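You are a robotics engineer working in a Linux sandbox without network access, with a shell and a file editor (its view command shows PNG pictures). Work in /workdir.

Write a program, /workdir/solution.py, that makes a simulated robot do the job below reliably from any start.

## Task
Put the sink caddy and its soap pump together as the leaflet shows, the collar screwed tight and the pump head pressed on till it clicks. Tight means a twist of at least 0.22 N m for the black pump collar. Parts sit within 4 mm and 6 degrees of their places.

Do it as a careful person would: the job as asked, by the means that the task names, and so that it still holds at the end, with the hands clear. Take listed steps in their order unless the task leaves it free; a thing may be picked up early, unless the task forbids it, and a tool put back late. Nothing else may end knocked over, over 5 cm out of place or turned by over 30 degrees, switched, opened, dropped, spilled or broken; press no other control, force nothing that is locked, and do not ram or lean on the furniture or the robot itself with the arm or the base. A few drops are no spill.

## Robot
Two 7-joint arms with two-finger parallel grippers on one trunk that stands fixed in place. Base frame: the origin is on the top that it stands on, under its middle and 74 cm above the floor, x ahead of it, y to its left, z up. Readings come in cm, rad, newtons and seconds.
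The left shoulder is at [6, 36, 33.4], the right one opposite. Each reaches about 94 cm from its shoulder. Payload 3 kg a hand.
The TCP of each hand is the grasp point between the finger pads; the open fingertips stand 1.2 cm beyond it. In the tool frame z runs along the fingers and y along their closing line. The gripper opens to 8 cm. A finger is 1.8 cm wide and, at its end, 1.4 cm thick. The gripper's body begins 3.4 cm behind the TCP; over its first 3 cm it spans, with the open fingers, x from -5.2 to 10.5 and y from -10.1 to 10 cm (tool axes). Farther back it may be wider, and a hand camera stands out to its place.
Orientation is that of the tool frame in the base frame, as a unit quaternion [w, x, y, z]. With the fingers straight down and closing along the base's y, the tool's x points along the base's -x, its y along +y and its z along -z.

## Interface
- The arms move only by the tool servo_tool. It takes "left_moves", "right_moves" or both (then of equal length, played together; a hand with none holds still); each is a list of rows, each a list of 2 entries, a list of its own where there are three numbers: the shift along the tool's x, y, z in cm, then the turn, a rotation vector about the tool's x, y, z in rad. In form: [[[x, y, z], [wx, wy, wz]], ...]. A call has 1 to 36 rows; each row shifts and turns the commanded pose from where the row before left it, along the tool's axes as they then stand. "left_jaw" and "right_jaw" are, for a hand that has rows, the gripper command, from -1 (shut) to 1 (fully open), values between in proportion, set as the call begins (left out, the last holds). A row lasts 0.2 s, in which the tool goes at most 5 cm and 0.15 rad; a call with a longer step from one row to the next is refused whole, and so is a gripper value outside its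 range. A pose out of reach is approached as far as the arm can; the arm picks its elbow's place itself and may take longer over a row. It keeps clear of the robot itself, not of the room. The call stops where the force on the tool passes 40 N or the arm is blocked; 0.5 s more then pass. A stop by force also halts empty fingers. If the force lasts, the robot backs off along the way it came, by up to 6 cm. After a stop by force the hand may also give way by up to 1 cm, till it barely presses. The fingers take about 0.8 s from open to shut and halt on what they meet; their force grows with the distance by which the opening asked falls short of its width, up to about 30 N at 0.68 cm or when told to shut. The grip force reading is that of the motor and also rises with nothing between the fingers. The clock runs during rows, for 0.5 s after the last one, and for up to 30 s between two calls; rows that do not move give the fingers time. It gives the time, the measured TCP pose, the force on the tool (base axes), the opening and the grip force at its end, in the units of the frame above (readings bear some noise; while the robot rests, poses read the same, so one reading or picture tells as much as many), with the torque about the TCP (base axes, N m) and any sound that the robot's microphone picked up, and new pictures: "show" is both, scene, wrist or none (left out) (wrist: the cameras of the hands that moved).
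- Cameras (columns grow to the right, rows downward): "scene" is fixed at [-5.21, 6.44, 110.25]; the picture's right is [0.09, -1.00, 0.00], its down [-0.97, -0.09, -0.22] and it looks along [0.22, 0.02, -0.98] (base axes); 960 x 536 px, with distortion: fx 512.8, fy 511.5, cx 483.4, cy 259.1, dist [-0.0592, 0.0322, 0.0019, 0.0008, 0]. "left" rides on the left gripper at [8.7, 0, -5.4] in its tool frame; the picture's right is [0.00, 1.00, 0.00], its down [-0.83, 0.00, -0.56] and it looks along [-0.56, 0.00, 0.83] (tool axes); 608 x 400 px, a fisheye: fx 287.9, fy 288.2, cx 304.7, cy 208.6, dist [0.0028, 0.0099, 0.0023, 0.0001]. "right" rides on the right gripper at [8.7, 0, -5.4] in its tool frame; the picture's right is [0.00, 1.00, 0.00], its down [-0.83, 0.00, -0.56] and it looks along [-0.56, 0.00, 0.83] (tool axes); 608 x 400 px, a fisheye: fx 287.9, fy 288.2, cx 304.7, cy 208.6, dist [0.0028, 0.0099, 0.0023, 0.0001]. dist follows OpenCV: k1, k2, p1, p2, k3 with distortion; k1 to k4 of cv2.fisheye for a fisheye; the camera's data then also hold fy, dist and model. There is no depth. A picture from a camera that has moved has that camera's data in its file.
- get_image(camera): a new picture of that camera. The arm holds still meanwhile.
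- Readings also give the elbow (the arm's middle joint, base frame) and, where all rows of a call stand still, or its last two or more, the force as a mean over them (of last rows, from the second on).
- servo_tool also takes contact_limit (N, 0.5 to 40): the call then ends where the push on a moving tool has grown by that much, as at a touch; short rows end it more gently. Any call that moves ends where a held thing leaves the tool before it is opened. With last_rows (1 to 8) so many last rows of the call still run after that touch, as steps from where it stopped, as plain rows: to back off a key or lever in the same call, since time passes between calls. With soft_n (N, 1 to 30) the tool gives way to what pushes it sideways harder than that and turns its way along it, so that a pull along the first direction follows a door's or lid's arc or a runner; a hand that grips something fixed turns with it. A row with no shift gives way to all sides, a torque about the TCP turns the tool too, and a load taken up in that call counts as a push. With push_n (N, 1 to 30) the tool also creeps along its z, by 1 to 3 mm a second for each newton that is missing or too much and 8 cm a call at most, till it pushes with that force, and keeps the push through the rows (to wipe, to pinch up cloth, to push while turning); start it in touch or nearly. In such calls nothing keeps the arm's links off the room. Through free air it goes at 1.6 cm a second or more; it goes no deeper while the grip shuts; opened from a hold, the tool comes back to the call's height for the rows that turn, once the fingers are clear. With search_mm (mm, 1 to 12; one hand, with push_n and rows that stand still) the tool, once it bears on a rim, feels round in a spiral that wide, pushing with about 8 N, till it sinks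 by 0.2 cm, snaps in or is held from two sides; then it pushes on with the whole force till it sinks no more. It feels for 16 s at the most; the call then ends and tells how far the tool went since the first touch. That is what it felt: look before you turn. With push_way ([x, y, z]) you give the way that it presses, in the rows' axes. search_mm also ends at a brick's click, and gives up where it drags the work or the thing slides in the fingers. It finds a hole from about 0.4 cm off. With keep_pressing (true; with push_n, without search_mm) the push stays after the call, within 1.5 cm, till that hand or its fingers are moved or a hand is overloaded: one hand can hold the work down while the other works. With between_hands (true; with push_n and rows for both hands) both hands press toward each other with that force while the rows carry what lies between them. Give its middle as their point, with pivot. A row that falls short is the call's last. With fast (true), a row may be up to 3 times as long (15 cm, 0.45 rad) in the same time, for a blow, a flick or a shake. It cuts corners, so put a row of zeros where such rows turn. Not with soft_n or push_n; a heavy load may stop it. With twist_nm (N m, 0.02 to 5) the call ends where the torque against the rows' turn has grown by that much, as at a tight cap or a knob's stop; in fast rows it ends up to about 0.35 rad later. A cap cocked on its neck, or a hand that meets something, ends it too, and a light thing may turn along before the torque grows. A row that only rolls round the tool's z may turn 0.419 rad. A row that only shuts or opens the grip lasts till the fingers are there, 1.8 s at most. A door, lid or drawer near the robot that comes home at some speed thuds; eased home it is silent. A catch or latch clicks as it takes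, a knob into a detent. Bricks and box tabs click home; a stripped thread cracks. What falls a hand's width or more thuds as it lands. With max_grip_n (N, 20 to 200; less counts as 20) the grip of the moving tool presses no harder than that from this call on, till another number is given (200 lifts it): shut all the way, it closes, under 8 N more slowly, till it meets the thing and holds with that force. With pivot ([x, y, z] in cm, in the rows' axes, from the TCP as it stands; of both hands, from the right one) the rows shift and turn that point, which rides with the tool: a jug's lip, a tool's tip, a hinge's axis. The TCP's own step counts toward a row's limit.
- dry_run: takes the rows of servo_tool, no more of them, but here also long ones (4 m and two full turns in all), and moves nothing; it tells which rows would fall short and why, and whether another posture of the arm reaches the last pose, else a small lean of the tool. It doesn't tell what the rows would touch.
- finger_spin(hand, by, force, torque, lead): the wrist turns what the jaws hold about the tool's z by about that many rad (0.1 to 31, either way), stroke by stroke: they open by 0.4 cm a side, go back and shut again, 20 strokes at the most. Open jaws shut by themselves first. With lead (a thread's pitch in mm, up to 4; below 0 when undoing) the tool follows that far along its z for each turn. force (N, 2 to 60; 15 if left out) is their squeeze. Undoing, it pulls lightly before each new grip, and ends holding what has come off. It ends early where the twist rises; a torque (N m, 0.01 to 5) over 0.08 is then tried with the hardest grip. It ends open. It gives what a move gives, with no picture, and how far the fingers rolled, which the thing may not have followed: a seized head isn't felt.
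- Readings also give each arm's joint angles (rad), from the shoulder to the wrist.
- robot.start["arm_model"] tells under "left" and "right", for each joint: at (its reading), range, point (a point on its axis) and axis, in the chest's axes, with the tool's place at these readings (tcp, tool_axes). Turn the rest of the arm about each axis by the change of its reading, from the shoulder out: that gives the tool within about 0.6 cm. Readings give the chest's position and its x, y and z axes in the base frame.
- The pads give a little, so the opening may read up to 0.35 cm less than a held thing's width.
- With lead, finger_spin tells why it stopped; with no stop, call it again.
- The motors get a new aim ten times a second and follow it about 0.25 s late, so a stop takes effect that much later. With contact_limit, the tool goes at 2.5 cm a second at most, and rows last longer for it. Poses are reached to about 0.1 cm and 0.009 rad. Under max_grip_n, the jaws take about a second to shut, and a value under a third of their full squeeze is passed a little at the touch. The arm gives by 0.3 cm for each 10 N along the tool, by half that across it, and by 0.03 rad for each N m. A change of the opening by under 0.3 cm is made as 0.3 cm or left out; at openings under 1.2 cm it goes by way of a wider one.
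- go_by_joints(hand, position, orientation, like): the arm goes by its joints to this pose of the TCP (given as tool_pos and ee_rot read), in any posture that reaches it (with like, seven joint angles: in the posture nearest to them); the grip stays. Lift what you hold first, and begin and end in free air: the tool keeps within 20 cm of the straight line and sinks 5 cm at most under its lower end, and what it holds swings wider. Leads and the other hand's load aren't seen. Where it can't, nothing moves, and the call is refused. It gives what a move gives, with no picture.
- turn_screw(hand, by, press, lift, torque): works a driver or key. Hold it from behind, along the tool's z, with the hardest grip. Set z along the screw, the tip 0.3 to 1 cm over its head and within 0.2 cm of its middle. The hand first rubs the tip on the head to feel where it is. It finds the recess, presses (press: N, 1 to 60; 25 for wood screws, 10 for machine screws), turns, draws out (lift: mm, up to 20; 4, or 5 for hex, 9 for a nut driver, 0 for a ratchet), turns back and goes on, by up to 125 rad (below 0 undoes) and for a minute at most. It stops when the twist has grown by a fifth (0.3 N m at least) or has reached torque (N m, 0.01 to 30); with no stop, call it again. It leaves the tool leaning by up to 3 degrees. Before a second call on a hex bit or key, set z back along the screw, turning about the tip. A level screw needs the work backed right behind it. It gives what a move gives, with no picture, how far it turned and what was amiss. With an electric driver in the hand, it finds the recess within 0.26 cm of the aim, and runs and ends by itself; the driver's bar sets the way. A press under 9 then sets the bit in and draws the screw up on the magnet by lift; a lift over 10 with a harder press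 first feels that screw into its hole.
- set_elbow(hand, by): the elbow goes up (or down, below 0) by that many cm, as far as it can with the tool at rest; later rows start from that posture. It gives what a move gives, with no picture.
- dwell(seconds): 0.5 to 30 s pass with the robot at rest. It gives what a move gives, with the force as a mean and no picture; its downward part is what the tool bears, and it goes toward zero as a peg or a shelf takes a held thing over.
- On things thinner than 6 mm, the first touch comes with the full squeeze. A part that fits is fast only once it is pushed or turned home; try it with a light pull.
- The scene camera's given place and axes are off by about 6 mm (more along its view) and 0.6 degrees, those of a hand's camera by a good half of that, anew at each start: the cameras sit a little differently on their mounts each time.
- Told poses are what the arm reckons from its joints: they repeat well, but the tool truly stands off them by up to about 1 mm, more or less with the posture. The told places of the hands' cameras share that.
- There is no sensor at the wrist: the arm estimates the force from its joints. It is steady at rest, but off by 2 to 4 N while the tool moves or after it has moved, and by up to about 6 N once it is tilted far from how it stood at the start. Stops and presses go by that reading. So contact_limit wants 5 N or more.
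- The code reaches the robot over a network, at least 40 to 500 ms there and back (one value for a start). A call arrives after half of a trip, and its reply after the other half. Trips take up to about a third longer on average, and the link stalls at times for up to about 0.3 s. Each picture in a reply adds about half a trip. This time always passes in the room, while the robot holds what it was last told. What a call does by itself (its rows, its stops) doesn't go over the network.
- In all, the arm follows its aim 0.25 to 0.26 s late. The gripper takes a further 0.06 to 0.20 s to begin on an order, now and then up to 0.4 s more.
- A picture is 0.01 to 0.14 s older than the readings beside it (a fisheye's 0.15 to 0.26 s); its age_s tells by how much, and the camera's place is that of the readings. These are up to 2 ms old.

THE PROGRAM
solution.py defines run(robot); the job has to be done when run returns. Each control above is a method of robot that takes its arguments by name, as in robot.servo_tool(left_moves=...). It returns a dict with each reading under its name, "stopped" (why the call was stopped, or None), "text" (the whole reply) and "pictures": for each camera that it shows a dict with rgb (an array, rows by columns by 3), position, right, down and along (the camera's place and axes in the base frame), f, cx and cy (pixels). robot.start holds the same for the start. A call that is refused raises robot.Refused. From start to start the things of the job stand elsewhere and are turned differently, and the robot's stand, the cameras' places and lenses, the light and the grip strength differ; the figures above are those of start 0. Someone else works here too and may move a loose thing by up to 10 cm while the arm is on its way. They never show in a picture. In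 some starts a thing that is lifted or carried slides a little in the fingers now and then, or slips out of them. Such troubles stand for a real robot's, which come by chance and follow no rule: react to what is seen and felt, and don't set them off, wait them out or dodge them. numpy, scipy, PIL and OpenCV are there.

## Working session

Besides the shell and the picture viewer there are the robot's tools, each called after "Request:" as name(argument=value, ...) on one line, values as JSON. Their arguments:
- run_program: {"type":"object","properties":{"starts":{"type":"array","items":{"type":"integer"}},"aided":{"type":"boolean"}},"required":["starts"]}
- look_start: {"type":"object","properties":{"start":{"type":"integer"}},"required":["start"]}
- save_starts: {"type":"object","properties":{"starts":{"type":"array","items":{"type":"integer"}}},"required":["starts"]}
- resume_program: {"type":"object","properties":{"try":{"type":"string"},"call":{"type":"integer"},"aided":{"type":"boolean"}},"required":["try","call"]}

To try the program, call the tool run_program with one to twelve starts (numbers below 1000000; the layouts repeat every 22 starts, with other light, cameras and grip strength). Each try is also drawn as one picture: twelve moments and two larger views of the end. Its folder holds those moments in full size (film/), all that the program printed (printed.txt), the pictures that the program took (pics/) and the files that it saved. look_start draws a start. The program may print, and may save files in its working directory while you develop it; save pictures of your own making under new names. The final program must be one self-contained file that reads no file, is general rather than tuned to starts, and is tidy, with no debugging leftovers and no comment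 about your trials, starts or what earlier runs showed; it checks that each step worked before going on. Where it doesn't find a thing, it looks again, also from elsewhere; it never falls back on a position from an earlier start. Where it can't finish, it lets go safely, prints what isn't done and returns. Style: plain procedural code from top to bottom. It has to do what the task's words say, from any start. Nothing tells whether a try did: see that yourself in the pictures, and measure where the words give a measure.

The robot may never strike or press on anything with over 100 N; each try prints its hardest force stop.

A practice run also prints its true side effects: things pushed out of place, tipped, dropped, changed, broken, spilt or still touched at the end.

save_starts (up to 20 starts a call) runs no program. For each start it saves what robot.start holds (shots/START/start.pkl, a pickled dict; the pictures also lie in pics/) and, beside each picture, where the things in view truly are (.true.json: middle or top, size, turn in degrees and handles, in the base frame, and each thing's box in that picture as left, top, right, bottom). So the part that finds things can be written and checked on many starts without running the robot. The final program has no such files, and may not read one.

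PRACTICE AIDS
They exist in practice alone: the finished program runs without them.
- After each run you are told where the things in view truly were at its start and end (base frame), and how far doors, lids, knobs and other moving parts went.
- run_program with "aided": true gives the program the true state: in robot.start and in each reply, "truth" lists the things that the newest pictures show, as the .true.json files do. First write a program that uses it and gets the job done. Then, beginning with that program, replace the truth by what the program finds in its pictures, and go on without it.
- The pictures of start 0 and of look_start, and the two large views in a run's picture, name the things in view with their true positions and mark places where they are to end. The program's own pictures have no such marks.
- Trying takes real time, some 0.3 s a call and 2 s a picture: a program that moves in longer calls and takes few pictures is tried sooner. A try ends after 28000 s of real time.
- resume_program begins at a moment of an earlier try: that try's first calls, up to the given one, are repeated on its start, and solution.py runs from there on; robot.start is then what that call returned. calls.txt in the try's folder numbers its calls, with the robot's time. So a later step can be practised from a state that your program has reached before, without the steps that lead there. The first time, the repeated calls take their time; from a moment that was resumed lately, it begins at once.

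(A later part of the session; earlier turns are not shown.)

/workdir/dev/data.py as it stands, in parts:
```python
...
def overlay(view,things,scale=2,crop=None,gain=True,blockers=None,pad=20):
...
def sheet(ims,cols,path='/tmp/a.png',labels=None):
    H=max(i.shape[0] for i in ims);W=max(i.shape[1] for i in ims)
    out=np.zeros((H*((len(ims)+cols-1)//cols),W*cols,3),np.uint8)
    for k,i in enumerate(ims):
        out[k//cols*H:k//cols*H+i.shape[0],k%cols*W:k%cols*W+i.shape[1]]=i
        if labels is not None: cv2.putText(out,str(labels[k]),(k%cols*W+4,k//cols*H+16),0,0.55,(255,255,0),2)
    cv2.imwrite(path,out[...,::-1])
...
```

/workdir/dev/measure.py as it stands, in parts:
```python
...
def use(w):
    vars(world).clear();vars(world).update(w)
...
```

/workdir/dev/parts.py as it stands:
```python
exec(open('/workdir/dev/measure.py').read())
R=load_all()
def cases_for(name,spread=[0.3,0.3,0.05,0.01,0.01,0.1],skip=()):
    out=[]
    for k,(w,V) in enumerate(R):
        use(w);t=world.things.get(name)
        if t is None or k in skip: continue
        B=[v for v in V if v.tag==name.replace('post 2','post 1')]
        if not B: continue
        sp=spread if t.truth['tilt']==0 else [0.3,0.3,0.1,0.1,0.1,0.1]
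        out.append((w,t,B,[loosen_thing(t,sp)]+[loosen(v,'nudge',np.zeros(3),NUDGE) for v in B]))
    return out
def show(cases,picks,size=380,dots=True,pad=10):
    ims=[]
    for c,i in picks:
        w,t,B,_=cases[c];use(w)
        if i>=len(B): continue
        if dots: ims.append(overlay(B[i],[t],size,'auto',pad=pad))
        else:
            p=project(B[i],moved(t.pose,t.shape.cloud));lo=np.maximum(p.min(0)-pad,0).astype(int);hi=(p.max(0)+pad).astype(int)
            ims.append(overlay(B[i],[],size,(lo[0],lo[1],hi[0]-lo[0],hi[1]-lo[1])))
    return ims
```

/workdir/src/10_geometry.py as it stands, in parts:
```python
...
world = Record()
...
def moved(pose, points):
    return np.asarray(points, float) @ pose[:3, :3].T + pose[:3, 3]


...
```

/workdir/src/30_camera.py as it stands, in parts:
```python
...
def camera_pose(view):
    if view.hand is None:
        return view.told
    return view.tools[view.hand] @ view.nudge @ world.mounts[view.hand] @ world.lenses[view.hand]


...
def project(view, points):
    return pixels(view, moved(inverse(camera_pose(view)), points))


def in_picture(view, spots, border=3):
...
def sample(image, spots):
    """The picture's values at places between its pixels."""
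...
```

View /tmp/a.png

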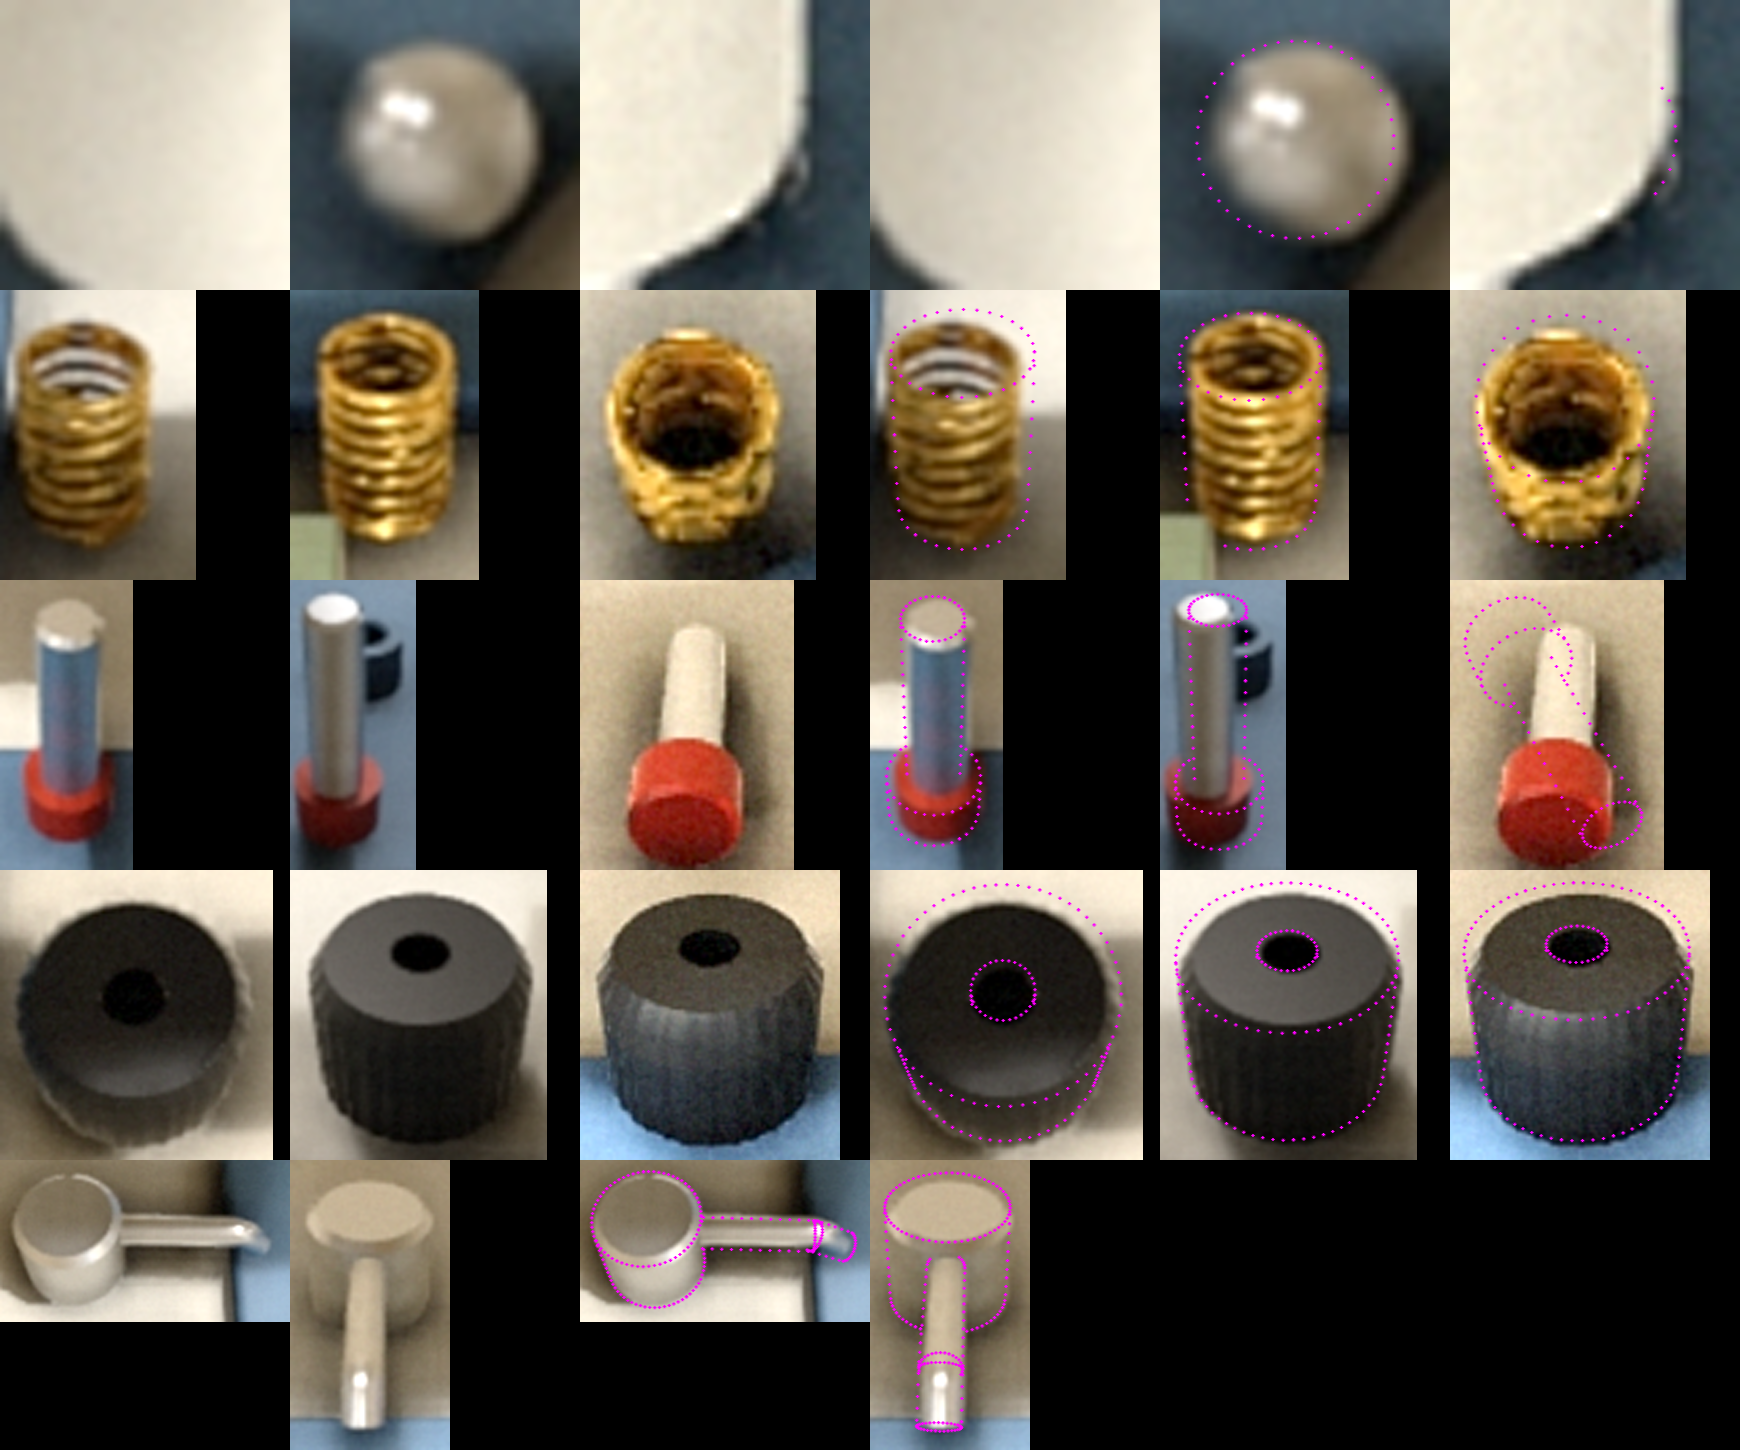

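```bash
cd /workdir && cat > /tmp/t3.py <<'E'
exec(open('/workdir/dev/parts.py').read())
ims=[]
for n in ('post 1','cup','grid','brush','stone'):
    C=cases_for(n)
    for w,t,B,l in C: use(w);print(n,t.truth['centre'],t.truth['tilt'],t.truth['yaw'],t.truth['foot_top_z'],len(B))
    ims+=show(C,[(0,0),(0,1),(2,2)],290,False,6)+show(C,[(0,0),(0,1),(2,2)],290,pad=6)
sheet(ims,6)
E
python /tmp/t3.py
```

```text
post 1 [47.8, -21.9, 7.5] 0 -2.0 [1.0, 14.0] 4
post 1 [46.3, -27.0, 7.5] 0 0.0 [1.0, 14.0] 4
post 1 [46.3, -22.0, 7.5] 0 0.0 [1.0, 14.0] 4
cup [38.0, -21.5, 2.9] 0 152.0 [0.8, 5.0] 4
cup [45.6, -20.2, 2.6] 13 72.0 [-0.2, 5.4] 4
cup [37.8, -21.4, 2.9] 0 -90.0 [0.8, 5.0] 3
grid [28.7, -23.1, 1.5] 0 -178.0 [0.8, 2.2] 4
grid [29.8, -49.2, 1.1] 5 145.0 [0.0, 2.2] 2
grid [28.8, -24.1, 1.5] 0 127.0 [0.8, 2.2] 4
brush [39.1, -29.1, 4.5] 0 -92.0 [0.8, 8.1] 4
brush [40.4, -31.5, 4.5] 0 55.0 [0.8, 8.1] 4
brush [41.1, -31.1, 4.5] 0 -172.0 [0.8, 8.1] 4
stone [17.0, -21.0, 1.3] 0 -63.0 [0.0, 2.6] 4
stone [25.6, -35.6, 2.1] 0 -98.0 [0.8, 3.4] 2
stone [17.5, -20.5, 1.3] 0 -141.0 [0.0, 2.6] 4
```

View /tmp/a.png

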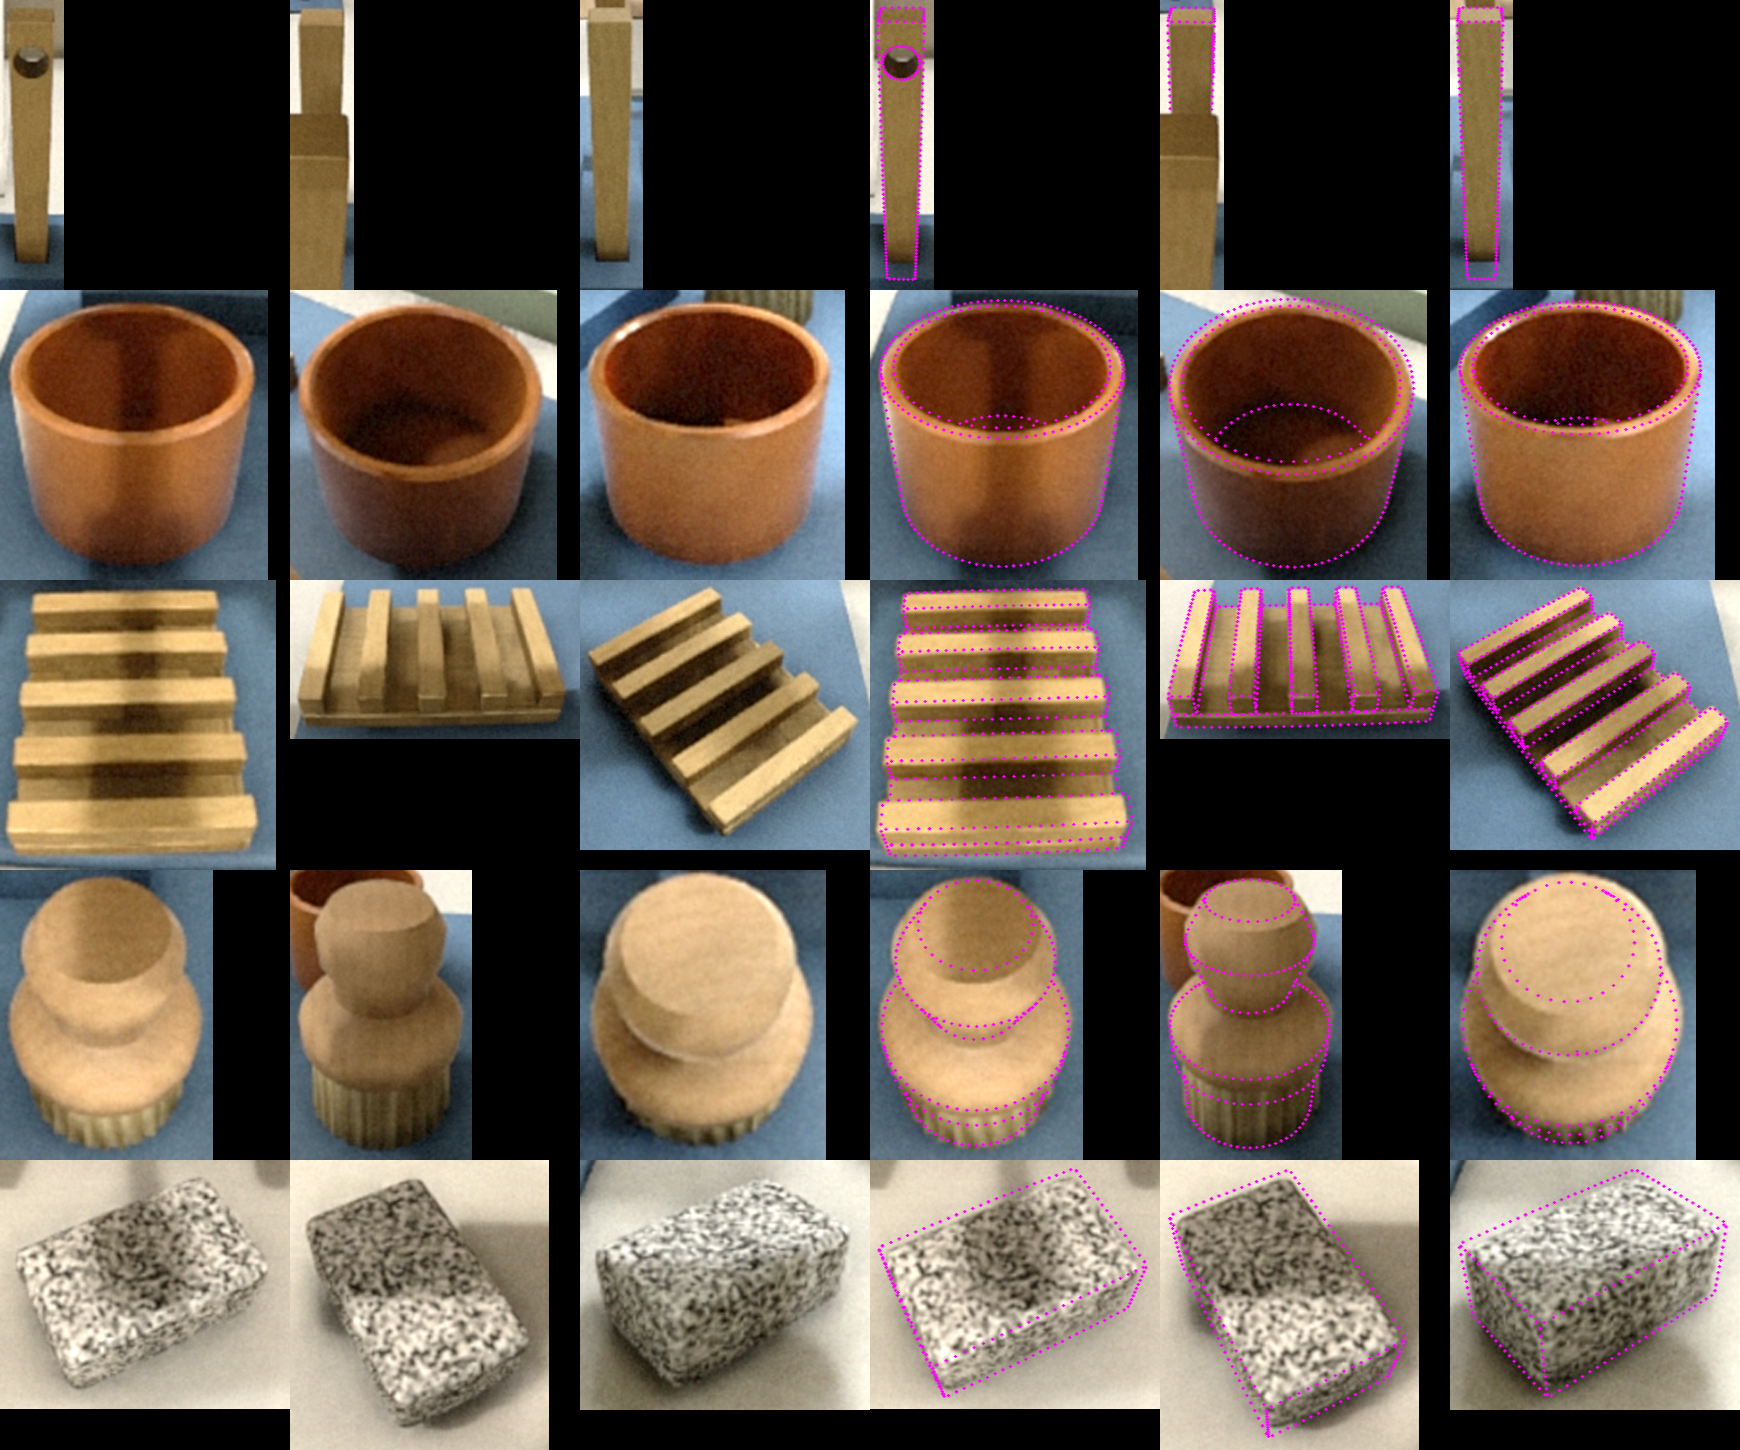

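```bash
cd /workdir && cat > /tmp/t3.py <<'E'
exec(open('/workdir/dev/parts.py').read())
def zoom(view,p,half,size=340):
    c=project(view,np.array(p,float));eye=camera_pose(view)[:3,3];h=int(half/np.linalg.norm(eye-p)*288)+2
    x,y=np.clip(c-h,0,[608-2*h,400-2*h]).astype(int)
    return overlay(view,[],size,(x,y,2*h,2*h))
ims=[]
for c,i in ((0,0),(0,3),(2,0),(2,3),(1,0)):
    w,t,B,l=cases_for('post 1')[c];use(w);ims.append(zoom(B[i],moved(t.pose,[0,0,11.6]),1.8))
for c,i in ((0,0),(0,1),(0,2),(2,1),(2,3)):
    w,t,B,l=cases_for('rail')[c];use(w)
    ims.append(zoom(B[i],moved(t.pose,[0,0,3]),4))
for c,i in ((0,0),(0,1),(0,2),(2,1),(2,3)):
    w,t,B,l=cases_for('rail')[c];use(w)
    ims.append(zoom(B[i],moved(t.pose,[0,0,17]),4))
for c,i in ((0,0),(0,1),(0,2),(1,1),(1,2)):
    w,t,B,l=cases_for('plunger')[c];use(w)
    ims.append(zoom(B[i],moved(t.pose,[0,0,3.8 if c==0 else 2.2]),1.2 if c==0 else 3))
sheet(ims,5)
E
python /tmp/t3.py
```

```text
(no output)
```

View /tmp/a.png

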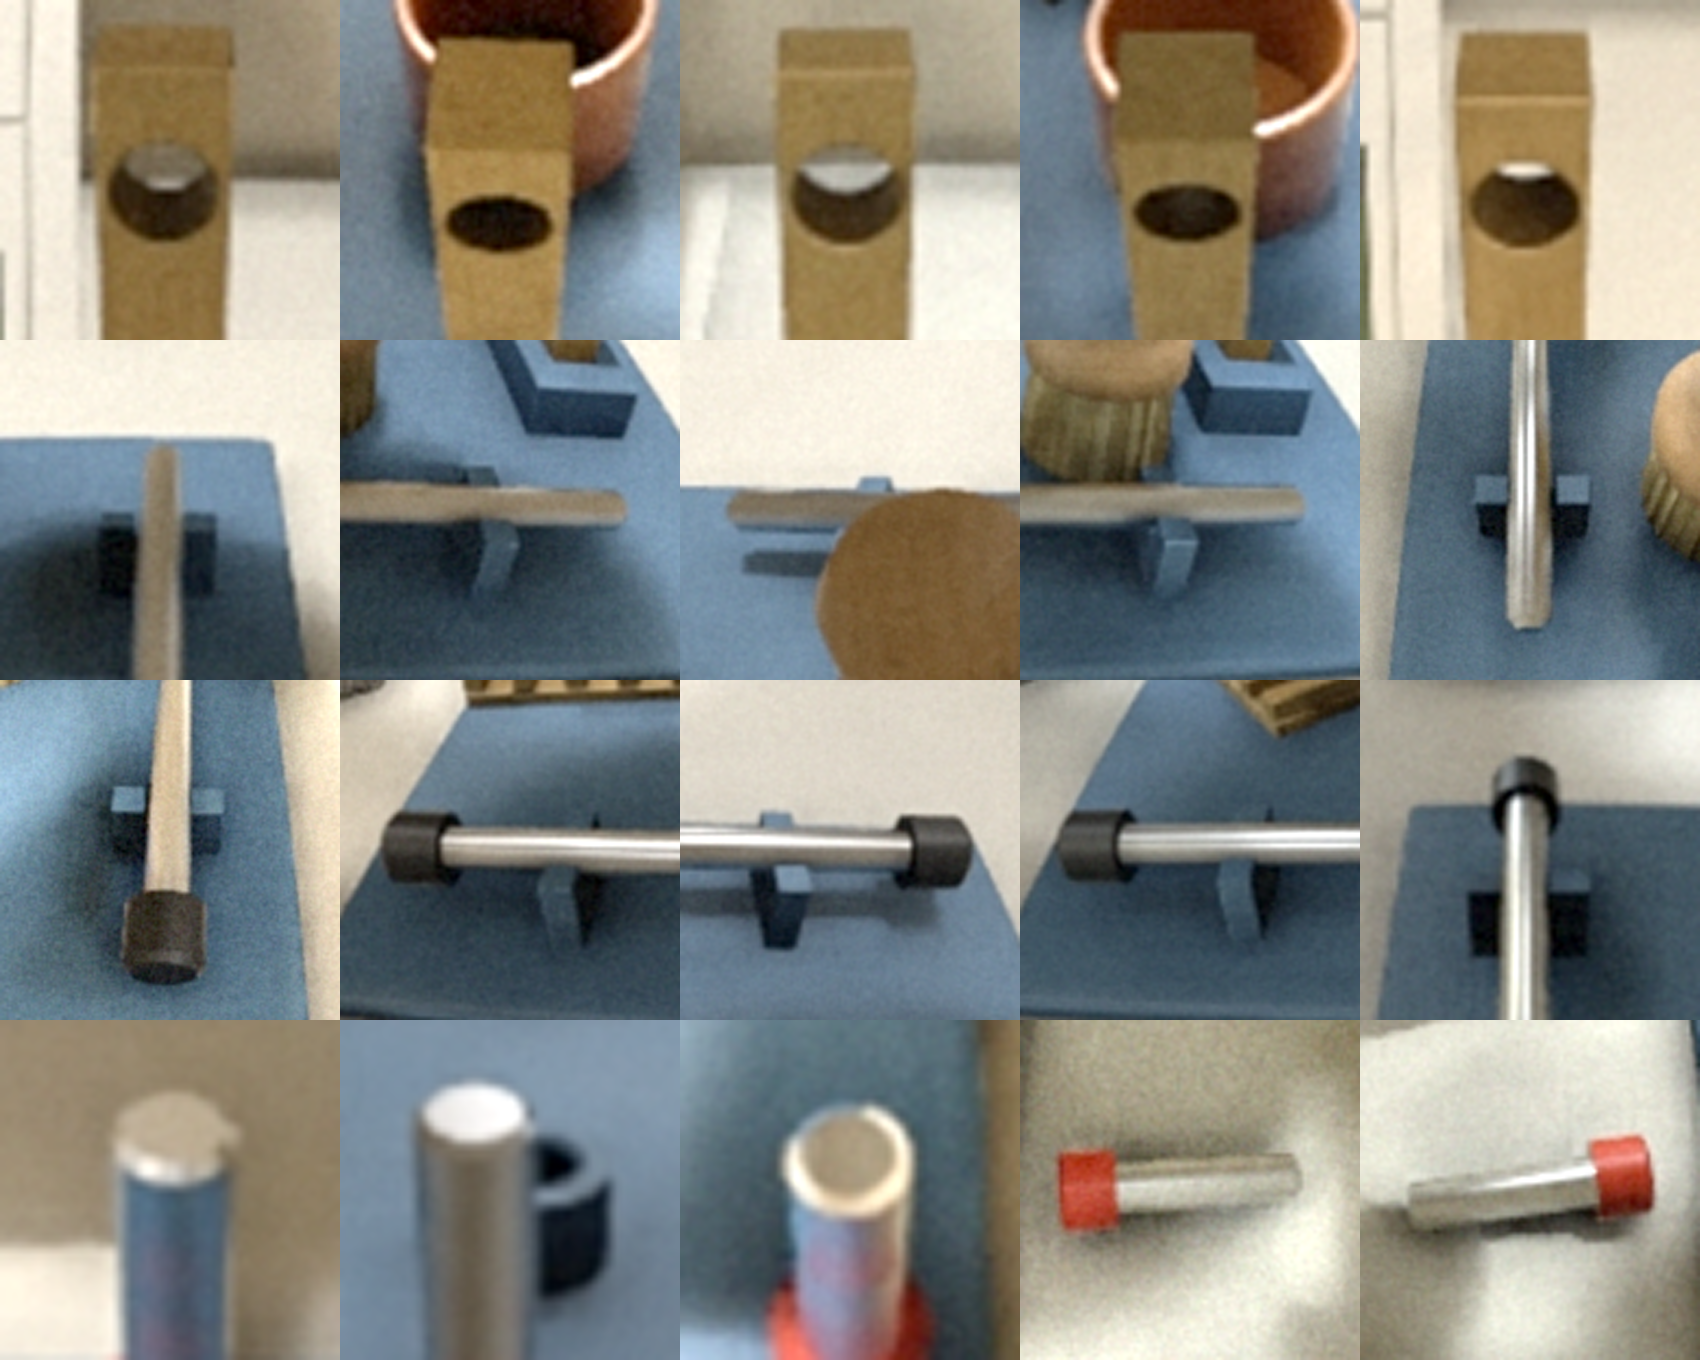

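```bash
cd /workdir && cat > /tmp/t3.py <<'E'
exec(open('/workdir/dev/parts.py').read())
def ortho(view,pose,z,half=(15,13),res=20):
    xs=np.arange(half[0],-half[0],-1/res);ys=np.arange(half[1],-half[1],-1/res)
    P=np.stack([*np.meshgrid(xs,ys,indexing='ij'),np.full((len(xs),len(ys)),z)],-1)
    uv=project(view,moved(pose,P));im=sample(view.image,uv)*in_picture(view,uv)[...,None]
    im=(np.clip(im/np.percentile(im,99),0,1)**0.7*255).astype(np.uint8)
    for k in range(-10,11,5):
        cv2.line(im,(0,(half[0]-k)*res),(8,(half[0]-k)*res),(255,255,0),2);cv2.line(im,((half[1]-k)*res,0),((half[1]-k)*res,8),(255,255,0),2)
    return im
ims=[]
for c,i in ((0,15),(0,23),(2,17)):
    w,V=R[c];use(w);ims.append(ortho(V[i],world.things['pump board'].pose,0.8));print(world.things['pump board'].truth)
for c,i in ((0,42),(2,41),(2,53)):
    w,V=R[c];use(w);ims.append(ortho(V[i],world.things['caddy board'].pose,0.8));print(world.things['caddy board'].truth)
sheet(ims,3)
E
python /tmp/t3.py
```

```text
{'name': 'blue pump board', 'centre': [36.8, 29.8, 2.5], 'size': [23.0, 27.6, 5.0], 'yaw': -90.0, 'tilt': 0, 'foot_top_z': [0.0, 5.0]}
{'name': 'blue pump board', 'centre': [36.8, 29.8, 2.5], 'size': [23.0, 27.6, 5.0], 'yaw': -90.0, 'tilt': 0, 'foot_top_z': [0.0, 5.0]}
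{'name': 'blue pump board', 'centre': [36.8, 29.8, 2.5], 'size': [23.0, 27.6, 5.0], 'yaw': -90.0, 'tilt': 0, 'foot_top_z': [0.0, 5.0]}
{'name': 'blue caddy board', 'centre': [38.1, -27.8, 1.4], 'size': [23.0, 27.6, 2.8], 'yaw': -92.0, 'tilt': 0, 'foot_top_z': [0.0, 2.8]}
{'name': 'blue caddy board', 'centre': [36.8, -28.2, 1.4], 'size': [23.0, 27.6, 2.8], 'yaw': -90.0, 'tilt': 0, 'foot_top_z': [0.0, 2.8]}
{'name': 'blue caddy board', 'centre': [36.8, -28.2, 1.4], 'size': [23.0, 27.6, 2.8], 'yaw': -90.0, 'tilt': 0, 'foot_top_z': [0.0, 2.8]}
```

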